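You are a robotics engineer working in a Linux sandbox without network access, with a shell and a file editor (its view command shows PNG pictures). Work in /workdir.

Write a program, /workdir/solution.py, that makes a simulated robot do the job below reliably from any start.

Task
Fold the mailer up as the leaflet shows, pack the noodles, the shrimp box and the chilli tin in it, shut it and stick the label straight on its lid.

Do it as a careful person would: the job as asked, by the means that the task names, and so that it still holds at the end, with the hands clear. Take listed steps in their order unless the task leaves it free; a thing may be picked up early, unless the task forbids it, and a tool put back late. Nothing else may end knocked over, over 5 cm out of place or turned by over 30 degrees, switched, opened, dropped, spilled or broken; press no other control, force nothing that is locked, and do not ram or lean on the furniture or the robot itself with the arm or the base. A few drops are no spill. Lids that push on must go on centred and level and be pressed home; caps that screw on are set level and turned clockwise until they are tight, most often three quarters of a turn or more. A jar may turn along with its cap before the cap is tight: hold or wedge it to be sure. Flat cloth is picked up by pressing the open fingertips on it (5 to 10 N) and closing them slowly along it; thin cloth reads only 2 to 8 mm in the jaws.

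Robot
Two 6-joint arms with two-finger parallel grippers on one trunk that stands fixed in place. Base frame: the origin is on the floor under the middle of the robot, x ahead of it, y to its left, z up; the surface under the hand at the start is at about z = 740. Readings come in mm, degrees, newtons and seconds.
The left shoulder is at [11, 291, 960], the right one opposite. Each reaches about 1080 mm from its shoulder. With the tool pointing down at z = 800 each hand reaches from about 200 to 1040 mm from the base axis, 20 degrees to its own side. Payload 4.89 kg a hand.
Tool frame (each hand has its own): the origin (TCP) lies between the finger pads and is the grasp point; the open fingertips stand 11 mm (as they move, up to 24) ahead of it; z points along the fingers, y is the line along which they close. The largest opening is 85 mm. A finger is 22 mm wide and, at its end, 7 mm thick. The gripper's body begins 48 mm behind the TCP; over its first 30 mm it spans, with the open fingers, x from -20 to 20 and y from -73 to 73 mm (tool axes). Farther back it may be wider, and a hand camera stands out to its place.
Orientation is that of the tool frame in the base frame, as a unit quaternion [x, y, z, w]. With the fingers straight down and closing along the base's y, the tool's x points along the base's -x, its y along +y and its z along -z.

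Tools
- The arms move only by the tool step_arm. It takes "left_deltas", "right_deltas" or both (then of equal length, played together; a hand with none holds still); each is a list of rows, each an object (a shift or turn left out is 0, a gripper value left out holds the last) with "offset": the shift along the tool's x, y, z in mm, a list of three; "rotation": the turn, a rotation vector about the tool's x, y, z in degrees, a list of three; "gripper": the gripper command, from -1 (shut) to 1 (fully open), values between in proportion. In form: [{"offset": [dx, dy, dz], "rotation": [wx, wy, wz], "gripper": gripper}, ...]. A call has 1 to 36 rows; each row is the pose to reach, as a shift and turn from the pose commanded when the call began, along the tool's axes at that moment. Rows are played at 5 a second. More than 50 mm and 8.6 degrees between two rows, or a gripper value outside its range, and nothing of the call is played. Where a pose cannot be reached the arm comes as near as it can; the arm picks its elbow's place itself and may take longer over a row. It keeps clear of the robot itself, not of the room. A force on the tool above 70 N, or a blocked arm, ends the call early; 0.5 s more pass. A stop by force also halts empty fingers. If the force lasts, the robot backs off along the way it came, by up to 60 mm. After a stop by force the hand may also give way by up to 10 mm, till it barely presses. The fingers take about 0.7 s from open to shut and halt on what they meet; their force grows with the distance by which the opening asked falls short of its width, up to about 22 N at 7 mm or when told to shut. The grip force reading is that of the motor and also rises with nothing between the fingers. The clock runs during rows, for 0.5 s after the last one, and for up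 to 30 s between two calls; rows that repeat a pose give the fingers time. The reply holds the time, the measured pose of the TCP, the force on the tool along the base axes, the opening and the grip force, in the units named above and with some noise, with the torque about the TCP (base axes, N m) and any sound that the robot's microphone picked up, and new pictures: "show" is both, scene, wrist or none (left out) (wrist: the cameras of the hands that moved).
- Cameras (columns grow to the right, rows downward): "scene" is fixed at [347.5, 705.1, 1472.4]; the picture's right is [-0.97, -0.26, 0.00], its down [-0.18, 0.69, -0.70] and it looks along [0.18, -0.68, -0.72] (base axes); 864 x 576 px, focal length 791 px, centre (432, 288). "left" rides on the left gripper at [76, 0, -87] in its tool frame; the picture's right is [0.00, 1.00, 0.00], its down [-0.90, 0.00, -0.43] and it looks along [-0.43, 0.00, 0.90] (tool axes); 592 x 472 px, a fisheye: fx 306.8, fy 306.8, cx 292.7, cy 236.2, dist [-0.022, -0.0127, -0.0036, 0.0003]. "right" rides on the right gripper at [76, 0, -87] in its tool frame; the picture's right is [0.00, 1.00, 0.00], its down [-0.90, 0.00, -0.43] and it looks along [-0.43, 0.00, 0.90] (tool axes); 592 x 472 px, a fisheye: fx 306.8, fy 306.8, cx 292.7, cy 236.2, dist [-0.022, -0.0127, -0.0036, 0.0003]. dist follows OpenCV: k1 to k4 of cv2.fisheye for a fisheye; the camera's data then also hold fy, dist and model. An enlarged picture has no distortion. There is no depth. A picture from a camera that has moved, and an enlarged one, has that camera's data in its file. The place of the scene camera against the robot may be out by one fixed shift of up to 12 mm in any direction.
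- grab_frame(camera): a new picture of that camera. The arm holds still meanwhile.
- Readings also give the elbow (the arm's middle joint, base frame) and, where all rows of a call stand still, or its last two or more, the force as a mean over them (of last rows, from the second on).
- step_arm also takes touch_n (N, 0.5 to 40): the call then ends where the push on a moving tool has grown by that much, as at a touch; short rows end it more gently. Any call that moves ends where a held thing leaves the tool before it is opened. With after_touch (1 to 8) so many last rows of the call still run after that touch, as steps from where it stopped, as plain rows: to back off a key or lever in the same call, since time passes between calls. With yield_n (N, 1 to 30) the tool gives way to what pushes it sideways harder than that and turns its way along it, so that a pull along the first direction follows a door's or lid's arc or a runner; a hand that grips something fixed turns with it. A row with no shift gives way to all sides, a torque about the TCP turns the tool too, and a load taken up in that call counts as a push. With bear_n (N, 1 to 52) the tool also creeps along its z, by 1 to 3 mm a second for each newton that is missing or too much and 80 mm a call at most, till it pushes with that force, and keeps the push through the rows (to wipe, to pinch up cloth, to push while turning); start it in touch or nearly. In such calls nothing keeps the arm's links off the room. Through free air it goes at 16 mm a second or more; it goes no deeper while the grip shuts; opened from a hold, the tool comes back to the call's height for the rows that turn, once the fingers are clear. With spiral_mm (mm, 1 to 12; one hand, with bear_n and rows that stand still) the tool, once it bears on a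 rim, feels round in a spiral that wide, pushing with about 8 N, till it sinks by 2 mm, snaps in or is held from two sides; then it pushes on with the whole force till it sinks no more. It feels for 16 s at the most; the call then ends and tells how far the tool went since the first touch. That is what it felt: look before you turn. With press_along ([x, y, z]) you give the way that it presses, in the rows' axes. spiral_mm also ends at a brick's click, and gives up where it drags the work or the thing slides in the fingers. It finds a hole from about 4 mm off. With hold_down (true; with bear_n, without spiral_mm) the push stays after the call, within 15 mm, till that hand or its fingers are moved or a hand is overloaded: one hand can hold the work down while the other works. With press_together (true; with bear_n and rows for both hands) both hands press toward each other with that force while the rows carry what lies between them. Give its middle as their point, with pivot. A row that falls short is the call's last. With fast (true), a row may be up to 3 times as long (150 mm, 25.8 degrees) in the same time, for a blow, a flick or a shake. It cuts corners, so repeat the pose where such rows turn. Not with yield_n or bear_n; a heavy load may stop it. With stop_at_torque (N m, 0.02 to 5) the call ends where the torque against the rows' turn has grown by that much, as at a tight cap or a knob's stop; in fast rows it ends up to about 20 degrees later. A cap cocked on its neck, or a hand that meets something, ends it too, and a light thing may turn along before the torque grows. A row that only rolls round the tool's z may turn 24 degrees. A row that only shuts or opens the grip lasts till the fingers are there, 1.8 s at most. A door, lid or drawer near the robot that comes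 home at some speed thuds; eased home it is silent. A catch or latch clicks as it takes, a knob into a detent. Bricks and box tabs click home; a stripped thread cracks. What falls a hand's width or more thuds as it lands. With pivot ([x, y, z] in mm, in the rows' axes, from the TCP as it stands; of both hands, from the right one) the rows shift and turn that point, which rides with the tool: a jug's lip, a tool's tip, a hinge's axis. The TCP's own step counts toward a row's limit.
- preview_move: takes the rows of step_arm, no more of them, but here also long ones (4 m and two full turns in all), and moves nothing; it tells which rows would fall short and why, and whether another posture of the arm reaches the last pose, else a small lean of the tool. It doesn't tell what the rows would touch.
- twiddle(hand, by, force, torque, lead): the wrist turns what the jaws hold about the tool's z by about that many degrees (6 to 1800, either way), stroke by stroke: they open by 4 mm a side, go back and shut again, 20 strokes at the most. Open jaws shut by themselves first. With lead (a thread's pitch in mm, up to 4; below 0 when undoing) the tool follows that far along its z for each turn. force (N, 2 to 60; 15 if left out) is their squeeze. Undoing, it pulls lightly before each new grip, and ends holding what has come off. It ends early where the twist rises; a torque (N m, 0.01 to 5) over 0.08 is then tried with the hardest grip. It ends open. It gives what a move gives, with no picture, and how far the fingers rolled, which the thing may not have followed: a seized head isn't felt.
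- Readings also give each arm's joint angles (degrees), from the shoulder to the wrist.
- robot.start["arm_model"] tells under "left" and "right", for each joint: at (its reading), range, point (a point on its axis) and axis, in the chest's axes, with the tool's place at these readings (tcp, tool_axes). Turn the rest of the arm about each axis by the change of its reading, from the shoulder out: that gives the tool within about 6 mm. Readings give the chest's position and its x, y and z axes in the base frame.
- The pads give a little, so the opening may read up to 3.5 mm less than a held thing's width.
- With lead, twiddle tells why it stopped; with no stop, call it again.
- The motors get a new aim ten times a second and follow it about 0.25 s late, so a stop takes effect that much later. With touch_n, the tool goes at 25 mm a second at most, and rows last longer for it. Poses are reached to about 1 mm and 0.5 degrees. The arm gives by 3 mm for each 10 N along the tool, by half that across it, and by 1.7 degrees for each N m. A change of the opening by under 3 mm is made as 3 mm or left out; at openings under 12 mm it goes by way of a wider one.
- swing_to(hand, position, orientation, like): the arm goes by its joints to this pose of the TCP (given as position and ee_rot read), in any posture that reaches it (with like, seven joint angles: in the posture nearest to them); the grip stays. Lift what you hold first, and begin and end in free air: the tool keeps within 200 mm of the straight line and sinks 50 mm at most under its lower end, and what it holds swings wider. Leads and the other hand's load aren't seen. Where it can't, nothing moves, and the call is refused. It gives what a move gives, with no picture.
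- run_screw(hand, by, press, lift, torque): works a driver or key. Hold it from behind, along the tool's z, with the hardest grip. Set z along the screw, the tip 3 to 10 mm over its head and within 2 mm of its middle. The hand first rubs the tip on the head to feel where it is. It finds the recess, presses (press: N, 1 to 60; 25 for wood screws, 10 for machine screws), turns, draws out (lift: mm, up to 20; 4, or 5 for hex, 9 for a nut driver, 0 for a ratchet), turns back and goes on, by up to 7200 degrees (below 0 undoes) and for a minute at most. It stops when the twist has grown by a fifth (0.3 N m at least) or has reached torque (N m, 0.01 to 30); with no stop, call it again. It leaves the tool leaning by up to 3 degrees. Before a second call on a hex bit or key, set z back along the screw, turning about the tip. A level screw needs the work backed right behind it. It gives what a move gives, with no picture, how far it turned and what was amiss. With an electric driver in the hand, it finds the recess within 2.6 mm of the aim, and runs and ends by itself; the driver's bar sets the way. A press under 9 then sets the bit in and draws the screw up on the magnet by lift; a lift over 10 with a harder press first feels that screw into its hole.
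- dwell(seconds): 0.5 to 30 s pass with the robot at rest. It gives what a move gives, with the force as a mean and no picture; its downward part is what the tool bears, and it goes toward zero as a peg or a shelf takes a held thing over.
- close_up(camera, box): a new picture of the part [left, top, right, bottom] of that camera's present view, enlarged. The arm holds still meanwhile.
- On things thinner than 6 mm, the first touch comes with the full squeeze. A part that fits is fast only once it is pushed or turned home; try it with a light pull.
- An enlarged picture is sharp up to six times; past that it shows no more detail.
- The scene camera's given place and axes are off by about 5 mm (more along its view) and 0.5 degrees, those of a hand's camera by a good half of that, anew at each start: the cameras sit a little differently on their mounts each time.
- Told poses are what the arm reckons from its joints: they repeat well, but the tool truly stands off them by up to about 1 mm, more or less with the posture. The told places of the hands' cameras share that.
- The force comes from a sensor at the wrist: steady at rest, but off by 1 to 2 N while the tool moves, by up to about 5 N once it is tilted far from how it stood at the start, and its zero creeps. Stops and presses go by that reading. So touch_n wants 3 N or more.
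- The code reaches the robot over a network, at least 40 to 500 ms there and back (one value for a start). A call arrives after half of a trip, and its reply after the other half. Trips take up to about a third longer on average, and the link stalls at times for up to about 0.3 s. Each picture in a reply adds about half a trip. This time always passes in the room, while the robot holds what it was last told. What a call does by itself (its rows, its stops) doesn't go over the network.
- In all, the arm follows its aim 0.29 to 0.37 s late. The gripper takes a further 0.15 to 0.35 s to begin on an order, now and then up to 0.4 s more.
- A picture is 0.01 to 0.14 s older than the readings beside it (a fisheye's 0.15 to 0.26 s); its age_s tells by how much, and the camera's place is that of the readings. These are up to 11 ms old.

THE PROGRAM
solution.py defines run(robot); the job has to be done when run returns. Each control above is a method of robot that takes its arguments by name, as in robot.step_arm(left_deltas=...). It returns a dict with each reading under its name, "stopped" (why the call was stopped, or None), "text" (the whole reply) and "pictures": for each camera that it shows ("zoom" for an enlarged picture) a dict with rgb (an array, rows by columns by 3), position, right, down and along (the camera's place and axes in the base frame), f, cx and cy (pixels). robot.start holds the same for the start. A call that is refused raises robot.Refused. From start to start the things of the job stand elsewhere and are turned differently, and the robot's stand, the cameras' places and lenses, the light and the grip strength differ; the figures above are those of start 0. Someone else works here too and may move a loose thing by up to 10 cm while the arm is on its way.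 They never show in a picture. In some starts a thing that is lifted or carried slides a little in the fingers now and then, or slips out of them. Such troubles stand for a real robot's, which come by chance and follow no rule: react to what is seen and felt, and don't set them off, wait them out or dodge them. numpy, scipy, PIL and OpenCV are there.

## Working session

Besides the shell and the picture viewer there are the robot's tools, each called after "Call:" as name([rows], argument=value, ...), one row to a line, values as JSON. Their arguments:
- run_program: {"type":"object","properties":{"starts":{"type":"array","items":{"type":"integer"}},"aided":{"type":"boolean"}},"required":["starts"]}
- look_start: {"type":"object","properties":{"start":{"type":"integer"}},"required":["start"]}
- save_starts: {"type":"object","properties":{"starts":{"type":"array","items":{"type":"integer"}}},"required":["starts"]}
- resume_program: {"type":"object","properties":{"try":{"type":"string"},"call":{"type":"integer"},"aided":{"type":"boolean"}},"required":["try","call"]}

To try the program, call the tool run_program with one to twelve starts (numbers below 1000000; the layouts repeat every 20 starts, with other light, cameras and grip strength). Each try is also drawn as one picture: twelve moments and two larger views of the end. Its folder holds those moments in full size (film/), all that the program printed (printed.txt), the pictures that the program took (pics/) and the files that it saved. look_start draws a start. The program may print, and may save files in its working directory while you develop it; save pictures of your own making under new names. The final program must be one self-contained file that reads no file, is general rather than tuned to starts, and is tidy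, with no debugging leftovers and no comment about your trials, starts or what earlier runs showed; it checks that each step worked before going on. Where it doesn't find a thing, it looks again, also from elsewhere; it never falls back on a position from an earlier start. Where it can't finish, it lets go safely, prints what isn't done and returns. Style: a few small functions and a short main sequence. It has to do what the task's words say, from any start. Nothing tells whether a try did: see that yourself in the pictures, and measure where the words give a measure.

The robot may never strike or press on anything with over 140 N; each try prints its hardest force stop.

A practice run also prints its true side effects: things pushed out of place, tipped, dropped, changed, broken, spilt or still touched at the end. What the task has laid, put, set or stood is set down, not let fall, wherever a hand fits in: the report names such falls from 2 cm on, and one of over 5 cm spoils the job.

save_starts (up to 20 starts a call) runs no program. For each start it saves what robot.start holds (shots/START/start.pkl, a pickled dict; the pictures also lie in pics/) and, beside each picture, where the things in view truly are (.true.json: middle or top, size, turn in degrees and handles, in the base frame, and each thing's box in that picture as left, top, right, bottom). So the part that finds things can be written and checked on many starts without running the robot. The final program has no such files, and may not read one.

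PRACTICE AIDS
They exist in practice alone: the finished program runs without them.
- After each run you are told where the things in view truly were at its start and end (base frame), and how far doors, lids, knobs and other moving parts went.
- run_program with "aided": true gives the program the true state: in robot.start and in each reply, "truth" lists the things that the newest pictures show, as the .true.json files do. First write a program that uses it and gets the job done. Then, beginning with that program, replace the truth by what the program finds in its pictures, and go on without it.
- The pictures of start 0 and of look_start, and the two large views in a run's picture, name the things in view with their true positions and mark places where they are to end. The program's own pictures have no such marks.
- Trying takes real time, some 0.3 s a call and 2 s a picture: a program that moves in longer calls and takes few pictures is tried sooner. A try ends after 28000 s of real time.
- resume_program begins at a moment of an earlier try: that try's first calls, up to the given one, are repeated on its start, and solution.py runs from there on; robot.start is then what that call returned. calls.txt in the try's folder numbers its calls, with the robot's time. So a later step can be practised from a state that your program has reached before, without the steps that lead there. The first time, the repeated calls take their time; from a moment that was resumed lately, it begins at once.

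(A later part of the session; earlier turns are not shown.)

View /workdir/tmp/o.png

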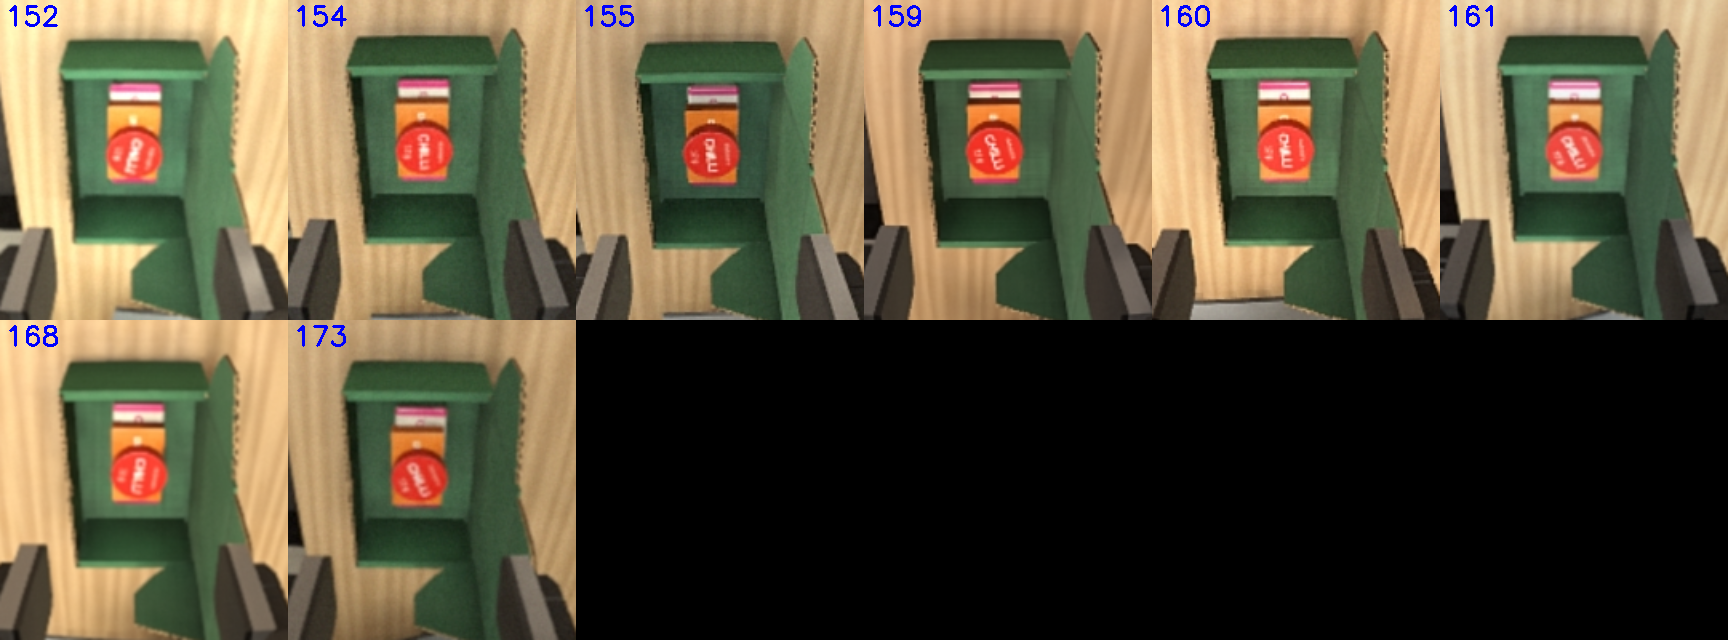

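```bash
cd /workdir && sed -n 1,480p solution.py
```

```text
"""Fold a mailer, pack three goods in it, shut it and label it.

Lengths are in mm and angles in degrees. The mailer's own frame lies on the table under the
middle of its base, with u toward the lid, v to the left and h up.
"""
import re
from contextlib import suppress
from functools import partial
from itertools import product

import cv2
import numpy as np
from scipy.optimize import least_squares
from scipy.spatial.transform import Rotation

X, Y, Z = np.eye(3)
LEFT, RIGHT = 1, -1
NAME = {LEFT: 'left', RIGHT: 'right'}
TABLE = 740.0


class Failed(Exception):
    """A step did not work."""


# ---------------------------------------------------------------- geometry

def unit(v):
    v = np.asarray(v, float)
    return v / np.linalg.norm(v)


def spin(vector):
    """The rotation matrix of a rotation vector in degrees."""
    return cv2.Rodrigues(np.radians(np.asarray(vector, float)))[0]


def spin_of(R):
    return Rotation.from_matrix(R).as_rotvec(degrees=True)


def pose(p=(0, 0, 0), R=np.eye(3)):
    T = np.eye(4)
    T[:3, :3], T[:3, 3] = R, p
    return T


def level(x, y, z, yaw):
    return pose((x, y, z), spin(yaw * Z))


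def yaw_of(T):
    return np.degrees(np.arctan2(T[1, 0], T[0, 0]))


def inverse(T):
    return pose(-T[:3, 3] @ T[:3, :3], T[:3, :3].T)


def apply(T, points):
    return np.asarray(points, float) @ T[:3, :3].T + T[:3, 3]


def shift(T, d):
    return pose(T[:3, 3] + d, T[:3, :3])


def back(T, d):
    """A hand's pose drawn back along its fingers."""
    return shift(T, -d * T[:3, 2])


def about(point, vector):
    R = spin(vector)
    return pose(point - R @ point, R)


def blend(A, B, s):
    turn = spin(s * spin_of(A[:3, :3].T @ B[:3, :3]))
    return pose(A[:3, 3] + s * (B[:3, 3] - A[:3, 3]), A[:3, :3] @ turn)


def gap(A, B):
    """Distance and angle between two poses."""
    return np.linalg.norm(A[:3, 3] - B[:3, 3]), np.linalg.norm(spin_of(A[:3, :3].T @ B[:3, :3]))


def pointing(fingers, camera):
    """A hand's orientation from the way of its fingers and the side that its camera is on."""
    z = unit(fingers)
    x = unit(camera - z * (camera @ z))
    return np.column_stack([x, np.cross(z, x), z])


def tilted(du, dv, camera):
    """A hand that points down, its wrist leaning by these angles toward u and v."""
    return pointing([-np.tan(np.radians(du)), -np.tan(np.radians(dv)), -1], camera)


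def finger_reach(opening):
    return np.interp(opening, [20, 40, 60, 85], [24, 23, 19, 11])


def tips_at(point, R, opening=0):
    """The pose of a hand whose fingertips are centred on a point."""
    return pose(np.asarray(point, float) - finger_reach(opening) * R[:, 2], R)




# ---------------------------------------------------------------- the mailer

def mirrored(points):
    return points + [(u, -v) for u, v in reversed(points)]


def cut_blank():
    """Each panel's parent, a point of its crease, the way out from there, and its outline."""
    panels = {
        'base': (None, (0, 0), (1, 0), mirrored([(-61.3, 98.2), (61.3, 98.2)])),
        'front wall': ('base', (-61.3, 0), (-1, 0),
                       mirrored([(-61.3, 95), (-134.5, 95), (-134.5, 11), (-127, 8), (-124, 3)])),
        'back wall': ('base', (61.3, 0), (1, 0), mirrored([(61.3, 95), (134.5, 95)])),
        'lid': ('back wall', (134.5, 0), (1, 0), mirrored([(134.5, 87), (254.5, 87)])),
        'flap': ('lid', (254.5, 0), (1, 0),
                 mirrored([(254.5, 83), (300, 83), (312, 79), (319, 70), (321.5, 60)])),
    }
    ear = [(65, 95), (64.5, 150), (67.5, 152.7), (116.8, 152.7), (130.3, 128), (132.8, 95)]
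    wing = [(139, 87), (140.5, 100), (147, 115), (158, 127), (173, 140), (189, 151.4), (225.6, 151.4), (248.8, 87)]
    for s, side in NAME.items():
        for name, parent, v, outline in (
                ('front ear', 'front wall', 95, [(-u, v) for u, v in ear]),
                ('back ear', 'back wall', 95, ear),
                ('wing', 'lid', 87, wing),
                ('outer wall', 'base', 98.2, [(-63, 98.2), (-63, 171.3), (63, 171.3), (63, 98.2)]),
                ('wall top', f'{side} outer wall', 171.3,
                 [(-59.5, 171.3), (-59.5, 178.3), (59.5, 178.3), (59.5, 171.3)]),
                ('inner wall', f'{side} wall top', 178.3,
                 [(-59, 178.3), (-55.5, 250), (55.5, 250), (59, 178.3)])):
            panels[f'{side} {name}'] = (parent, (0, s * v), (0, s), [(u, s * v) for u, v in outline])
    return panels


PANELS = cut_blank()


class Mailer(dict):
    """The mailer's place and the angles of its folds. Its aims are those of the folds under way."""
    aims = {}


def placed(name, folds):
    """Carries a panel from the flat blank, with z = 0 in mid card, to the mailer's frame."""
    parent, crease, out, _ = PANELS[name]
    if parent is None:
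        return pose(1.5 * Z)
    axis = np.array([out[1], -out[0], 0])
    return placed(parent, folds) @ about(np.array([*crease, 0]), folds.get(name, 0) * axis)


def frame_of(state):
    return level(state['x'], state['y'], TABLE, state['yaw'])


def tipped(angle):
    """Tips the mailer back about the crease of its back wall."""
    return about(61.3 * X, angle * Y)


def rim_of(outline, pitch=5):
    """Points along an outline and, for each, the way out of it."""
    corners = np.array(outline, float)
    sense = np.sign(cv2.contourArea(np.float32(corners), oriented=True))
    points, outward = [], []
    for a, b in zip(corners, np.roll(corners, -1, 0)):
        n = max(1, round(np.linalg.norm(b - a) / pitch))
        points += [[*(a + (b - a) * (i + 0.5) / n), 0] for i in range(n)]
        outward += [sense * np.cross(unit([*(b - a), 0]), Z)] * n
    return np.array(points), np.array(outward)


RIMS = {name: rim_of(panel[3]) for name, panel in PANELS.items()}




# ---------------------------------------------------------------- seeing

WOOD = np.array([215, 175, 125])


def wide_areas(mask):
    """A mask without its thin and small parts."""
    thick = cv2.morphologyEx(np.uint8(mask), cv2.MORPH_OPEN, np.ones((5, 5)))
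    _, blobs, stats, _ = cv2.connectedComponentsWithStats(thick)
    return np.float32((blobs > 0) & (stats[blobs, cv2.CC_STAT_AREA] > 3000))


class View:
    """A picture from a hand's camera, with the error of its mount and the corners of the fingers in front of it."""

    def __init__(self, side, picture, mounts, fingers=()):
        self.side, self.lens, self.mounts = side, picture, mounts
        axes = np.column_stack([picture[k] for k in ('right', 'down', 'along')])
        self.told = pose(picture['position'], axes)
        self.rgb = cv2.GaussianBlur(np.float32(picture['rgb']), (0, 0), 0.7)
        r, g, b = cv2.split(self.rgb)
        self.tint = g - r
        self.green = np.float32((g - np.maximum(r, b)) / (g + 10) > 0.1)
        warm, vivid = (r > 1.06 * g) & (g > 1.12 * b) & (r > 60), (r - b) / (r + 1)
        self.wood = wide_areas(warm & (vivid > 0.65 * np.median(np.append(vivid[warm], 0))))
        self.table = self.wood * (r > 0.6 * np.percentile(np.append(r[self.wood > 0], 0), 80))
        self.balanced = self.rgb * np.float32(WOOD / np.median([WOOD, *self.rgb[self.table > 0][::20]], 0))
        for finger, mask in product(fingers, (self.green, self.wood, self.table)):
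            cv2.fillConvexPoly(mask, cv2.convexHull(np.int32(self.project(finger))), 0)

    def camera(self, state=()):
        errors = {**self.mounts, **dict(state)}
        error = [errors.get((self.side, i), 0) for i in range(6)]
        return self.told @ pose(error[:3], spin(error[3:]))

    def project(self, points, state=()):
        p, lens = apply(inverse(self.camera(state)), points), self.lens
        radius = np.hypot(p[..., 0], p[..., 1]) + 1e-9
        angle = np.minimum(np.arctan2(radius, p[..., 2]), 1.35)
        scale = angle * np.polyval([*lens['dist'][::-1], 1], angle ** 2) / radius
        return p[..., :2] * scale[..., None] * [lens['f'], lens['fy']] + [lens['cx'], lens['cy']]

    def flattened(self, image, xs, ys, z):
        """An image of this view laid onto a level plane: rows along x, columns along y."""
        return sample(image, self.project(np.stack(np.meshgrid(xs, ys, [z], indexing='ij'), -1)[:, :, 0]))


def sample(image, pixels):
    pixels = np.float32(pixels)
    return cv2.remap(image, pixels[..., 0], pixels[..., 1], cv2.INTER_LINEAR)


def match_rim(view, state, carry, rim, outward, span, strength):
    """Pairs the points of a rim with the best edge within span pixels across it."""
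    at, beyond, along = (view.project(apply(carry(state), rim + d), state)
                         for d in (0, outward, np.cross(outward, Z)))
    normal = (along - at) @ [[0, 1], [-1, 0]]
    normal *= (np.sign(np.sum(normal * (beyond - at), 1)) / np.linalg.norm(normal, axis=1))[:, None]
    steps = np.arange(-span - 0.5, span + 0.6, 0.5)
    edge, allowed = strength(lambda d: at[:, None] + (steps[:, None] + d) * normal[:, None])
    before, here, after = edge[:, :-2], edge[:, 1:-1], edge[:, 2:]
    peaks = allowed[:, 1:-1] & (here >= before) & (here > after) & (here > 0)
    best = np.arange(len(rim)), np.argmax(peaks * here / (span + np.abs(steps[1:-1])), 1)
    bend = np.maximum(2 * here - before - after, 1e-6)
    offset = steps[1:-1][best[1]] + 0.25 * ((after - before) / bend)[best]
    found = peaks.any(1)
    return view, carry, rim[found], (at + offset[:, None] * normal)[found], normal[found]


def refine(views, state, spread, matcher, spans):
    """Fits the named parts of a state, each within about its spread, to the edges in the views.

    Returns the new state and how far, in pixels, each edge that was found misses it."""
    keys, sigma = list(spread), np.array(list(spread.values()), float)
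    start = np.array([state.get(k, 0) for k in keys], float)

    def state_at(x):
        return {**state, **dict(zip(keys, start + x * sigma))}

    def misses(x, matches):
        trial = state_at(x)
        return np.concatenate([0.7 * x] + [
            np.sum((view.project(apply(carry(trial), rim), trial) - seen) * normal, 1)
            for view, carry, rim, seen, normal in matches if len(rim)])

    x = np.zeros(len(keys))
    for span in spans:
        matches = [m for view in views for m in matcher(view, state_at(x), span)]
        x = least_squares(misses, x, args=(matches,), loss='cauchy', f_scale=span / 3, max_nfev=8).x
    return state_at(x), np.abs(misses(x, matches)[len(keys):])


def panel_pose(name, state):
    return frame_of(state) @ tipped(state.get('tip', 0)) @ placed(name, state)


def silhouette(view, state):
    mask = np.zeros(view.green.shape, np.float32)
    for name, (rim, _) in RIMS.items():
        outline = view.project(apply(panel_pose(name, state), rim), state)
        cv2.fillPoly(mask, [np.int32(np.round(outline * 16))], 1, shift=4)
    return mask


def mailer_edges(view, state, span):
    """Matches the mailer's silhouette to places where green card borders on the table."""
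    covered = silhouette(view, state)

    def strength(across):
        free = sample(covered, across(3).mean(1, keepdims=True)) < 0.5
        allowed = free & (sample(view.green, across(-2.5)) > 0.5) & (sample(view.wood, across(2.5)) > 0.5)
        return sample(view.tint, across(-0.5)) - sample(view.tint, across(0.5)), allowed

    for name, (rim, outward) in RIMS.items():
        carry = partial(panel_pose, name)
        face = np.sign(apply(inverse(carry(state)), view.camera(state)[:3, 3])[2])
        yield match_rim(view, state, carry, rim + 1.5 * face * Z, outward, span, strength)


def cover_green(views, state, spread):
    """Moves the named parts of a state until the silhouette covers green and leaves the wood."""
    def merit(trial):
        strain = sum(((trial.get(k, 0) - state.get(k, 0)) / s) ** 2 for k, s in spread.items())
        return sum(np.vdot(silhouette(v, trial), v.green - v.wood) for v in views) - 20 * strain

    best, top = state, merit(state)
    for stride in (2, 1, 0.5, 0.25, 0.1):
        for _ in range(12):
            before = best
            for key, way in product(spread, (stride, -stride)):
                trial = {**best, key: best.get(key, 0) + way * spread[key]}
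                value = merit(trial)
                if value > top:
                    best, top = trial, value
            if best is before:
                break
    return best


def misfit(views, state):
    """The share of the silhouette on which the pictures clearly disagree with a state."""
    wrong, area, near = 0, 1, np.ones((5, 5))
    for view in views:
        covered = silhouette(view, state)
        _, blobs = cv2.connectedComponents(np.uint8(view.green))
        card = view.green * np.isin(blobs, blobs[covered * view.green > 0])
        wrong += np.sum(cv2.erode(covered, near) * view.wood + (1 - cv2.dilate(covered, near)) * card)
        area += np.sum(covered * (view.green + view.wood))
    return wrong / area if area > 2000 else 1


def fit_mailer(views, guesses, spread):
    """The state of the mailer that the views show. It may have been moved since it was last seen.

    The flap is often seen edge on, so it is fitted by its area alone."""
    near, wide = {'x': 8, 'y': 8, 'yaw': 3, **spread}, {'x': 40, 'y': 40}
    rough = {k: v for k, v in near.items() if isinstance(k, str)}
    flap = {'flap': near.pop('flap')} if 'flap' in near else {}
    searches = (0, {}, flap), (0, {}, rough), *((turn, wide, rough | wide) for turn in (0, -25, 25, -50, 50))
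    fits = []
    for (turn, first, then), guess in product(searches, guesses):
        guess = cover_green(views, cover_green(views, guess | {'yaw': guess['yaw'] + turn}, first), then)
        fit = cover_green(views, refine(views, guess, near, mailer_edges, (10, 5, 3, 2))[0], flap)
        fits.append((misfit(views, fit), fit))
        if fits[-1][0] < 0.015:
            break
    wrong, fit = min(fits, key=lambda pair: pair[0])
    if wrong > 0.06:
        raise Failed('the mailer is not seen in the shape that it should have')
    return fit


def table_edge(views, beyond):
    """How far ahead the table begins, which is short of this x."""
    xs, ys, votes = np.arange(180, int(beyond)), np.arange(-300, 400, 5), 0
    for view in views:
        floor = np.float32(view.rgb.max(2) > 12) - view.table - view.green
        before, after = (cv2.blur(view.flattened(image, xs + d, ys, TABLE), (1, 15))
                         for image, d in ((floor, -6), (view.table, 9)))
        votes = votes + np.sum(np.clip(before + after - 1, 0, 1), 1)
    if votes.max() < 45:
        raise Failed("the table's edge is not seen")
    return xs[np.argmax(votes)]


# The goods: their size along u, v and h, the range of their hue and its least saturation.
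GOODS = {
    'noodles': ((50, 120, 17), (300, 363), 0.1),
    'shrimp box': ((50, 85, 16), (15, 58), 0.46),
    'chilli tin': ((54, 54, 16), (350, 375), 0.2),
}
BOARD, FEEDER = TABLE + 10, TABLE + 75
LABEL_RIM = rim_of(mirrored([(-46, 46), (46, 46)]))


def thing_frame(thing):
    return level(thing['x'], thing['y'], thing['z'], thing['yaw'])


def search(view, z, yaws, layers, near=None):
    """Slides stencils over images that are laid flat at height z; yields the best places in turn.

    A layer is an image, the region (a function of u and v) in which it counts, and its weight."""
    xs, ys = np.arange(290, 1000, 3), np.arange(-700, 700, 3)
    x, y = np.mgrid[-90:91:3, -90:91:3]
    flat, merit = [view.flattened(np.float32(image), xs, ys, z) for image, _, _ in layers], []
    for yaw in yaws:
        u, v, _ = np.moveaxis(np.stack([x, y, 0 * x], -1) @ spin(yaw * Z), -1, 0)
        merit.append(sum(weight * cv2.filter2D(image, -1, region(u, v) / region(u, v).sum())
                         for image, (_, region, weight) in zip(flat, layers)))
    merit = np.array(merit)
    if near:
        merit[:, np.hypot(xs[:, None] - near['x'], ys - near['y']) > 70] = -np.inf
    for _ in range(12):
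        k, i, j = np.unravel_index(np.argmax(merit), merit.shape)
        yield {'x': xs[i], 'y': ys[j], 'z': z, 'yaw': yaws[k], 'merit': merit[k, i, j]}
        merit[:, np.hypot(xs[:, None] - xs[i], ys - ys[j]) < 90] = -np.inf


def spot_good(name, view, floor=BOARD, tray=None):
    """Finds one of the goods by its colour, or None. In a tray, where there is no wood, it may look paler."""
    (depth, width, height), (low, high), pale = GOODS[name]
    hue, vivid, light = cv2.split(cv2.cvtColor(view.balanced / 255, cv2.COLOR_RGB2HSV))
    own = np.clip((vivid - pale * (0.3 if tray else 1)) / 0.12, 0, 1)
    own *= ((hue - low) % 360 < high - low) & (light > 0.25)
    striped = name == 'noodles'

    def out(u, v):
        return np.hypot(u, v) - 27 if depth == width else np.maximum(abs(u) - depth / 2, abs(v) - width / 2)

    def coloured(u, v):
        return (out(u, v) < 0) & (abs(v) >= 53 * striped)

    yaws = [0] if depth == width else range(-90, 90, 4)
    layers = [(own, coloured, 1), (own, lambda u, v: abs(out(u, v) - 9) < 6, -1)]
    thing = next(search(view, floor + height * (1 if striped else 0.6), yaws, layers, tray))
    return thing | {'z': floor} if thing['merit'] > 0.55 else None


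def label_edges(view, label, span):
    """Matches the label's rim to places where white borders on something darker."""
    white = view.rgb.min(2)

    def strength(across):
        edge = sample(white, across(-0.7)) - sample(white, across(0.7))
        return edge, edge > 8

    def carry(state):
        return thing_frame(state) @ pose(R=(1 + state.get('bloom', 0)) * np.eye(3))

    yield match_rim(view, label, carry, *LABEL_RIM, span, strength)


def settle_label(view, label):
    """The exact place of the label, if it lies about where it is expected, else None."""
    spread = {'x': 8, 'y': 8, 'yaw': 6, 'bloom': 0.02}
    fit, misses = refine([view], label, spread, label_edges, (10, 5, 2.5))
    return fit if np.sum(misses < 1) > 0.75 * len(LABEL_RIM[0]) and abs(fit['bloom']) < 0.08 else None


def spot_label(view):
    """Finds the white label that juts out from its dark feeder, or None."""
    def out(u, v):
        return np.maximum(abs(u), abs(v)) - 46

    white = np.where(view.rgb.max(2) > 12, view.rgb.min(2), 128)
    layers = [(white, lambda u, v: abs(out(u, v) + 4) < 4, 1), (white, lambda u, v: abs(out(u, v) - 4) < 4, -1)]
    for guess in search(view, FEEDER, range(-42, 43, 6), layers):
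        label = guess['merit'] > 45 and settle_label(view, guess)
        if label:
            return label
    return None


# ---------------------------------------------------------------- moving

DOWN = tilted(0, 0, -X)
CLEAR = TABLE + 325


def lean_and_heading(side, T):
    """A hand's lean, as a rotation vector, and its heading within the range of its wrist."""
    lean = np.cross(-Z, T[:3, 2])
    lean *= np.degrees(np.arctan2(np.linalg.norm(lean), -T[2, 2])) / (np.linalg.norm(lean) + 1e-9)
    dx, dy, _ = back(T, 242)[:3, 3] - [60, 420 * side, 0]
    arm = np.degrees(np.arctan2(dy, dx) + side * np.arcsin(min(1, 130 / np.hypot(dx, dy))))
    heading = yaw_of(spin(-lean) @ T[:3, :3] @ DOWN)
    return np.array([*lean, arm + (heading - arm + 180) % 360 - 180])


def flights(starts, goals):
    """Straight ways, in equally many steps, on which no wrist winds past its stop."""
    ends = {s: [np.r_[T[:3, 3], lean_and_heading(s, T)] for T in (starts[s], goals[s])] for s in goals}
    n = 1 + int(max(max(np.linalg.norm((b - a)[:3]) / 44, np.linalg.norm((b - a)[3:]) / 7.5)
```

```bash
cd /workdir && sed -n 480,930p solution.py
```

```text
    n = 1 + int(max(max(np.linalg.norm((b - a)[:3]) / 44, np.linalg.norm((b - a)[3:]) / 7.5)
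                    for a, b in ends.values()))
    return {s: [pose(w[:3], spin(w[3:6]) @ spin(w[6] * Z) @ DOWN) for w in np.linspace(a, b, n + 1)[1:]]
            for s, (a, b) in ends.items()}


def subdivided(starts, paths, step):
    """Equally long paths, cut into steps that the arms accept."""
    rows = {s: [] for s in paths}
    for ahead in zip(*paths.values()):
        legs = {s: (rows[s][-1] if rows[s] else starts[s], T) for s, T in zip(paths, ahead)}
        n = 1 + int(0.999 * max(np.max(np.divide(gap(A, B), (step, 8))) for A, B in legs.values()))
        for s, (A, B) in legs.items():
            rows[s] += [blend(A, B, (i + 1) / n) for i in range(n)]
    return rows


def deltas(start, poses, grip=None):
    jaws = {} if grip is None else {'gripper': float(grip / 42.5 - 1)}
    return [{'offset': D[:3, 3].tolist(), 'rotation': spin_of(D[:3, :3]).tolist(), **jaws}
            for D in inverse(start) @ np.array(poses)]


def raised(T, z):
    return shift(T, max(0, z - T[2, 3]) * Z)


class Arms:
    """The robot, moved by poses in the base frame."""

    def __init__(self, robot):
        self.robot, self.read = robot, dict(robot.start)
        self.goal = {side: self.at(side) for side in NAME}
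        self.unsure, self.lifted, self.clicks = set(), set(), 0
        self.loads, self.mounts, self.seen = {}, {}, {}

    def call(self, control, **arguments):
        reply = getattr(self.robot, control)(**arguments)
        self.read.update(reply)
        self.clicks += ''.join(re.findall('heard:.*', reply['text'])).count('click')
        return reply

    def get(self, side, reading):
        return np.array(self.read[f'{NAME[side]}_{reading}'])

    def at(self, side):
        return pose(self.get(side, 'position'), Rotation.from_quat(self.get(side, 'ee_rot')).as_matrix())

    def look(self, side):
        picture = self.call('grab_frame', camera=NAME[side])['pictures'][NAME[side]]
        opening = self.get(side, 'grip_width')
        finger = np.array([(x, opening / 2 + y, finger_reach(opening) + z) for x in (-13, 13)
                           for y, z in ((-2, 2), (11, 2), (-2, -60), (36, -60))])
        return View(side, picture, self.mounts, [apply(self.at(side), finger * (1, way, 1)) for way in (-1, 1)])

    def reaches(self, side, poses):
        rows = {f'{NAME[side]}_deltas': deltas(self.goal[side], poses)}
        return 'every row is in reach' in self.robot.preview_move(**rows)['text']

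    def reckon(self, side):
        """Works out what a hand is told to hold, from where it is and how far it gives."""
        T, force = self.at(side), self.get(side, 'contact_force')
        if np.linalg.norm(force) < 3:
            self.unsure.discard(side)
        else:
            T = shift(T, -0.15 * (force + T[:3, 2] * (T[:3, 2] @ force)))
        self.goal[side] = T

    def move(self, paths, step=45, grip=None, rest=0, **options):
        """Takes the hands through lists of poses. Returns whether a touch ended it."""
        paths = {s: [*path, *[path[-1]] * rest] for s, path in paths.items()}
        while all(paths.values()):
            rows = subdivided(self.goal, paths, step)
            reply = self.call('step_arm', **options, **{
                f'{NAME[s]}_deltas': deltas(self.goal[s], rows[s][:36], grip) for s in rows})
            stop, short = reply['stopped'] or '', 'out of reach' in reply['text']
            for side in rows:
                self.goal[side] = rows[side][:36][-1]
                if stop or short or 'bear_n' in options:
                    self.unsure.add(side)
                if side in self.unsure:
                    self.reckon(side)
            if 'as was asked' in stop:
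                return True
            for side in self.loads:
                if 'left the tool' in stop and f'{NAME[side]} hand' in stop:
                    raise Failed(f'the {self.loads.pop(side)} slipped from the fingers')
            if short or stop and 'left the tool' not in stop:
                raise Failed('a place is out of reach' if short else 'a hand met something')
            row = re.search(r'row (\d+)', stop)
            paths = {s: rows[s][max(1, int(row[1]) - 1) if row else 36:] for s in rows}
        return False

    def go(self, side, *poses, **options):
        return self.move({side: poses}, **options)

    def fly(self, goals, **options):
        return self.move(flights(self.goal, goals), **options)

    def travel(self, goals, z=CLEAR, **options):
        """Goes up, over everything that is lower than z, and down again."""
        up = {s: raised(self.goal[s], z) for s in goals}
        across = flights(up, {s: raised(T, z) for s, T in goals.items()})
        self.move({s: [up[s], *across[s], T] for s, T in goals.items()}, **options)

    def grip(self, side, opening, rest=2):
        self.go(side, self.goal[side], grip=opening, rest=rest)
        return self.get(side, 'grip_width')

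    def rise(self, side, height):
        self.go(side, shift(self.goal[side], height * Z))

    def press(self, paths, newtons, **options):
        """Bears down with a force while the hands follow their paths."""
        down = self.goal[min(paths)][:3, :3].T @ -Z
        self.move(paths, bear_n=newtons, press_along=down.tolist(), **options)

    def bear(self, side, newtons, rest=8, **options):
        self.press({side: [self.goal[side]]}, newtons, rest=rest, **options)

    def hold_down(self, side, T, newtons, above=18):
        """Lowers a hand onto what it meets at about this pose, and keeps that pressed down."""
        self.go(side, shift(T, above * Z))
        if not self.go(side, shift(T, -4 * Z), touch_n=4, step=3):
            raise Failed('there is nothing under the fingers')
        self.bear(side, newtons, hold_down=True)

    def pinch(self, side, T):
        """Slides the open fingers over a card and shuts them on it."""
        self.go(side, T, step=25)
        if not 1.5 < self.grip(side, 0, 3) < 5:
            raise Failed('the card is not between the fingers')
        self.loads[side] = 'card'

    def let_go(self, side, opening=30):
        self.loads.pop(side, None)
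        self.grip(side, opening)
        self.go(side, back(self.goal[side], 70))


# ---------------------------------------------------------------- looking around

def watch_pose(box, side):
    return pose((box['x'], box['y'] + side * 170, TABLE + 370), tilted(0, side * 10, side * Y))


def stand_by(arms, box, *sides):
    arms.travel({side: watch_pose(box, side) for side in sides})


def inspect(arms, box, sides):
    """Looks at the mailer, and notes its place and how far the folds under way have come."""
    views = [arms.look(side) for side in sides]
    spread = {name: play for name, play in (('front wall', 3), ('back wall', 3), ('flap', 10)) if name in box}
    spread |= dict.fromkeys(box.aims, 10)
    guesses = [box | {name: aim + lack * (box.get(name, 0) - aim) for name, aim in box.aims.items()}
               for lack in ((0, 1, 0.5) if box.aims else (0,))]
    box.update(fit_mailer(views, guesses, spread))
    box.aims = {}
    return frame_of(box)


def side_of(name):
    return LEFT if name == 'label' else RIGHT


def spot(name, view):
    return spot_label(view) if name == 'label' else spot_good(name, view)


def find(arms, name, views=()):
    """Finds a thing in pictures at hand, or else by looking over its side of the table."""
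    side = side_of(name)
    places = [pose((x, side * y, CLEAR), DOWN) for x, y in ((380, 380), (520, 230), (640, 400), (380, 150))]
    for view in [*(v for v in views if v.side == side), *places]:
        if not isinstance(view, View):
            arms.travel({side: view})
            view = arms.look(side)
        thing = spot(name, view)
        if thing:
            arms.seen[name] = thing
            return thing
    raise Failed(f'the {name} cannot be found')


def look_closely(arms, name, viewpoint, opening):
    """Goes to a viewpoint beside a thing, follows the thing if it has been moved, and returns its frame."""
    for _ in range(3):
        before = thing_frame(arms.seen[name])
        arms.travel({side_of(name): viewpoint(*before[:2, 3])}, grip=opening)
        now = thing_frame(find(arms, name, [arms.look(side_of(name))]))
        if gap(before, now)[0] < 20:
            break
    return now


def find_blank(arms, play):
    """Looks over the table until the flat blank is seen. Returns its place and the pictures."""
    for x in (480, 600, 400):
        arms.travel({side: pose((x, side * 170, TABLE + 370), DOWN) for side in NAME})
        views = [arms.look(side) for side in NAME]
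        with suppress(Failed):
            return fit_mailer(views, [{'x': x + 20, 'y': 0, 'yaw': 0}], play), views
    raise Failed('the blank cannot be found')


def survey(arms, box):
    """Finds the flat blank, and on it how the cameras sit on their mounts.

    Returns where the table begins, and the range of y that is free between the goods and the feeder."""
    play = {(side, i): spread for side in NAME for i, spread in enumerate((3, 3, 4, 0.3, 0.3, 0.3))}
    arms.mounts.clear()
    blank, far = find_blank(arms, play)
    stand_by(arms, blank, LEFT, RIGHT)
    near = [arms.look(side) for side in NAME]
    blank = fit_mailer(far + near, [blank], play)
    arms.mounts.update({key: blank.pop(key) for key in play})
    box.update(blank)
    feeder = apply(thing_frame(find(arms, 'label', far)), [(-14, -59, 0), (97, -59, 0)])
    goods = max(find(arms, name, far)['y'] for name in GOODS)
    stand_by(arms, box, LEFT, RIGHT)
    return table_edge(near, box['x'] - 50), goods + 82, feeder[:, 1].min()


# ---------------------------------------------------------------- folding the tray

def behind(name, folds, spot, R, edge=None, clear=0):
    """The pose of a shut hand, turned as R, whose tips lie behind a spot of a panel.

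    Where the fingers point away from the panel, they reach round the given point of its edge."""
    P = placed(name, folds)
    normal, fingers, point = P[:3, 2], R[:, 2], apply(P, [*spot, -1.5])
    if edge is not None and fingers @ normal < 0:
        corner = apply(P, [*edge, -1.5])
        along = unit(np.cross(normal, point - corner))
        inward = unit(fingers - (fingers @ along) * along)
        point, normal = corner + np.linalg.norm(point - corner) * inward, np.cross(inward, along)
    x, y, z = np.abs(normal @ R)
    return tips_at(point - (max(11 * x + 6.5 * y, 7 * x + 12.5 * y - 7 * z) + clear) * normal, R)


def hold_mailer(arms, box, side, spot, R, opening, newtons):
    """Holds the mailer down at a spot, while the other hand watches where it really is."""
    tips = tips_at(spot, R, opening)
    arms.travel({side: frame_of(box) @ shift(tips, 70 * Z)}, grip=opening)
    arms.hold_down(side, inspect(arms, box, [-side]) @ tips, newtons)


def slide_blank(arms, box, x, y):
    """Drags the flat blank, under both hands, to a place where it lies square."""
    tips = {side: tips_at((0, side * 135, 3), tilted(0, side * 10, side * Y)) for side in NAME}
    arms.travel({side: frame_of(box) @ shift(T, 130 * Z) for side, T in tips.items()}, grip=0)
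    B, goal = inspect(arms, box, NAME), level(x, y, TABLE, 0)
    for side, T in tips.items():
        arms.hold_down(side, B @ T, 10)
    for _ in range(6):
        way = [blend(B, goal, share) @ inverse(B) for share in np.linspace(0, 1, 5)]
        arms.press({side: [T @ arms.goal[side] for T in way] for side in NAME}, 10, step=8)
        B = inspect(arms, box, NAME)
        if abs(box['x'] - x) < 4 and abs(box['y'] - y) < 8 and abs(box['yaw']) < 2.5:
            return stand_by(arms, box, LEFT, RIGHT)
    raise Failed('the blank does not slide to its place')


def fold_front(arms, box, edge, y):
    """Lets the front wall jut over the table's edge, and folds it from below, well past upright."""
    flat = box.get('front wall', 0) < 30
    if flat:
        slide_blank(arms, box, edge + 110, y)
    hold_mailer(arms, box, LEFT, (22, 30, 8), tilted(28, 0, X), 85, 35)
    if flat and not 100 < box['x'] - edge < 117:
        raise Failed('the blank has left the edge')

    def pushed(angle):
        return frame_of(box) @ behind('front wall', {'front wall': angle}, (-118, -30), tilted(-18, 0, X),
                                      (-134.5, -30))

    start = 0 if flat else box['front wall'] - 15
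    arms.travel({RIGHT: shift(pushed(start), (-8, 0, 30))}, z=TABLE + 120, grip=0)
    if arms.go(RIGHT, shift(pushed(start), (-8, 0, -3)), step=4, touch_n=8):
        raise Failed('the fingers do not get under the front wall')
    box.aims = {'front wall': 83, 'left front ear': -28, 'right front ear': -28}
    arms.go(RIGHT, *map(pushed, np.linspace(start, 130, 23)))
    for _ in range(3):
        jammed = arms.go(RIGHT, *map(pushed, range(135, 164, 4)), step=2, touch_n=24, rest=3)
        arms.go(RIGHT, pushed(130))
        if not jammed:
            break
    arms.go(RIGHT, *map(pushed, range(120, 59, -10)))
    stand_by(arms, box, LEFT, RIGHT)
    inspect(arms, box, NAME)
    if box['front wall'] < 70:
        raise Failed('the front wall does not stay up')


def front_grip(side, angle, tilt=30):
    """A hand that pinches the front wall from above, on its own side, and leans with it by 15 degrees at most."""
    P = placed('front wall', {'front wall': max(angle, 75)})
    R = pointing(spin(-side * tilt * P[:3, 2]) @ P[:3, 0], side * Y)
    return tips_at(apply(P, [-107, side * 45, 0]) - max(0, 75 - angle) * X, R)


def kink_back(arms, box, x):
    """Lifts the base against the back wall, so that the lid will stand off the table, and sets it down at x."""
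    hold_mailer(arms, box, LEFT, (100, 30, 5), tilted(18, 18, X + Y), 0, 20)
    grip = front_grip(RIGHT, box['front wall'], 0)

    def lifted(angle):
        return frame_of(box) @ tipped(angle) @ about(-61.3 * X, -angle / 2 * Y) @ grip

    arms.travel({RIGHT: back(lifted(0), 70)}, grip=36)
    arms.pinch(RIGHT, lifted(0))
    box.aims = {'tip': 14, 'back wall': 14, 'front wall': 76}
    arms.go(RIGHT, *map(lifted, np.linspace(5, 44, 9)), rest=4)
    arms.go(RIGHT, *map(lifted, (38, 34, 30, 26)))
    arms.rise(LEFT, 120)
    arms.go(RIGHT, *map(lifted, range(25, -1, -5)))
    box['x'] = x
    arms.go(RIGHT, lifted(0), step=15, rest=2)
    arms.let_go(RIGHT)
    stand_by(arms, box, LEFT, RIGHT)
    inspect(arms, box, NAME)


def behind_lid(angle, u=117, v=-10, du=26, dv=26):
    """The shut left hand behind a spot of the back wall, the lid or the flap, which stand at an angle."""
    return behind('flap', {'back wall': angle}, (u, v), tilted(du, dv, -Y), (u, 83))


def behind_flap(angle, aside=0):
    T = behind_lid(angle, 285, np.interp(angle, [10, 18, 75, 100], [65, 47, 47, 65]), 0, 55)
    return shift(T, aside * (np.interp(angle, [10, 22], [50, 80]) * Y + 10 * Z))


def swing_lid(arms, box, spot, R, newtons):
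    """While the right hand holds the blank at a spot, the left gets under the flap and swings it past upright."""
    hold_mailer(arms, box, RIGHT, spot, R, 85, newtons)
    box['tip'], box.aims = 0, {'back wall': box['back wall']}
    B = inspect(arms, box, [LEFT])
    if box['back wall'] < 9:
        raise Failed('the lid still lies flat')
    start = max(0.85 * box['back wall'] - 2, 7)
    beside = B @ behind_flap(start, aside=1)
    arms.travel({LEFT: shift(beside, 75 * Z)}, grip=0)
    if arms.go(LEFT, beside, step=5, touch_n=15):
        raise Failed('something is in the way beside the flap')
    arms.go(LEFT, B @ behind_flap(start), step=20)
    box.aims = {'tip': 0, 'back wall': 42, 'flap': box.get('flap', 0)}
    arms.go(LEFT, *(B @ behind_flap(angle) for angle in np.linspace(start, 100, 19)))
    return B


def raise_lid(arms, box):
    """Breaks in the crease of the back wall, for which the base itself has to be held down."""
    B = swing_lid(arms, box, (0, -30, 3), tilted(-10, 0, -X), 35)
    arms.go(LEFT, *(B @ behind_flap(angle) for angle in range(95, 34, -10)), B @ behind_flap(35, aside=1))
    stand_by(arms, box, LEFT, RIGHT)
    inspect(arms, box, NAME)
    if box['back wall'] < 30:
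        raise Failed('the lid does not come up')


def fold_back(arms, box, x):
    """Presses the back wall well past upright, with the holding hand out of the lid's way."""
    if box.get('back wall', 0) < 9:
        kink_back(arms, box, x)
    if box['back wall'] < 30:
        raise_lid(arms, box)
    B = swing_lid(arms, box, (0, -215, 3), tilted(0, -8, -Y), 25)
    stages = (100, 285, 65, 0, 55), (125, 285, 50, 26, 26), (132, 117, -10, 26, 26)
    box.aims = {'back wall': 88, 'front wall': 80, 'left back ear': -19, 'right back ear': -19}
    arms.go(LEFT, *(B @ behind_lid(*stage) for a, b in zip(stages, stages[1:]) for stage in np.linspace(a, b, 8)[1:]))
    arms.go(LEFT, *(B @ behind_lid(angle) for angle in range(134, 165, 3)))
    arms.call('dwell', seconds=4)
    arms.go(LEFT, *(B @ behind_lid(t, du=np.interp(t, [110, 150], [52, 26]), dv=np.interp(t, [110, 150], [33, 26]))
                    for t in range(150, 79, -5)))
    arms.go(LEFT, B @ tips_at((135, 40, 100), tilted(20, 26, -Y)), B @ tips_at((110, 230, 160), tilted(0, 10, -Y)))
    stand_by(arms, box, LEFT, RIGHT)
    inspect(arms, box, NAME)
    if box['back wall'] < 78:
        raise Failed('the back wall does not stay up')


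def lead_mailer(arms, box, side, x, y):
    """Takes the mailer by its front wall, holds that upright, and slides it to a place."""
    B = frame_of(box)
    arms.travel({side: back(B @ front_grip(side, box['front wall']), 70)}, grip=36)
    arms.pinch(side, inspect(arms, box, [-side]) @ front_grip(side, box['front wall']))
    arms.go(side, level(x, y, TABLE - 1, 0) @ front_grip(side, 88), step=20)
    box.update({'x': x, 'y': y, 'yaw': 0, 'front wall': 88})


def fold_ear(arms, box, side, end):
    """Pushes an ear round until it all but lies on its wall; it springs back to a right angle."""
    name, B = f"{NAME[side]} {'back' if end > 0 else 'front'} ear", frame_of(box)

    def pushed(angle, clear=0):
        if end > 0:
            du, dv = np.interp(angle, [0, 20, 70], [12, 8, -20]), np.interp(angle, [55, 100, 130], [52, 20, 8])
        else:
            du, dv = np.interp(angle, [0, 90, 160], [-14, 0, 12]), np.interp(angle, [90, 130], [15, 5])
        folds = {**box, name: angle, 'back wall': box['back wall'] - np.interp(angle, [90, 160], [2, 8])}
        return B @ behind(name, folds, (end * 87, side * 137), tilted(du, side * dv, -X), clear=clear)

    start = pushed(box[name] - 4, 8)
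    arms.travel({side: shift(back(start, 90), 30 * Z)}, z=TABLE + 120, grip=0)
    arms.go(side, back(start, 60), start, step=30)
    box.aims = {name: 88}
    arms.go(side, *map(pushed, np.linspace(box[name] - 4, 168, 21)), rest=2)
    arms.go(side, *(pushed(angle, (168 - angle) / 10) for angle in range(153, 104, -15)))
    arms.rise(side, 90)
    box.update(box.aims)


def side_folds(side, outer, inner=0):
    """The folds of a side, of which the inner wall is rolled over by this angle."""
    return {f'{NAME[side]} {panel}': angle
            for panel, angle in (('outer wall', outer), ('wall top', inner / 2), ('inner wall', inner / 2))}


def is_locked(box, side):
    return box.get(f'{NAME[side]} inner wall') == 90


def under_side(side, angle, tip=0, clear=0):
    """A shut hand under a side that is raised by an angle, while the mailer is tipped back."""
    R = tipped(-tip)[:3, :3] @ tilted(0, side * np.interp(angle, [60, 90], [42, 30]), -X)
    u, v = np.interp(angle, [15, 80], [-36, -10]), np.interp(angle, [0, 60], [220, 226])
    return tipped(tip) @ behind(f'{NAME[side]} inner wall', side_folds(side, angle), (u, side * v), R,
                                (u, side * 251), clear)


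def raise_side(arms, B, side):
    """The holding hand tips the mailer, so that the other gets under a side and can raise it."""
    grip, start = inverse(B) @ arms.goal[-side], B @ under_side(side, 0, 30, 5)
    arms.fly({side: shift(back(start, 45), 60 * Z)})
    arms.go(-side, *(B @ tipped(tip) @ grip for tip in range(5, 31, 5)))
    if arms.go(side, back(start, 45), start, step=5, touch_n=15):
        raise Failed(f'something is in the way beside the {NAME[side]} wall')
    shares = np.linspace(0, 1, 9)[1:]
    arms.move({-side: [B @ tipped(30 - 30 * s) @ grip for s in shares],
               side: [B @ under_side(side, 21 * s, 30 - 30 * s) for s in shares]})
    arms.go(side, *(B @ under_side(side, angle) for angle in np.linspace(21, 80, 10)))


def nudge_lid(arms, B, side):
    """Pushes the lid upright by its wing, so that the back ear lies level beside the raised side."""
    def pushed(angle, v=138):
        return B @ behind(f'{NAME[side]} wing', {'back wall': angle}, (205, side * v), tilted(10, side * 50, -X))

    below = B @ under_side(side, 28, 0, 12)
```

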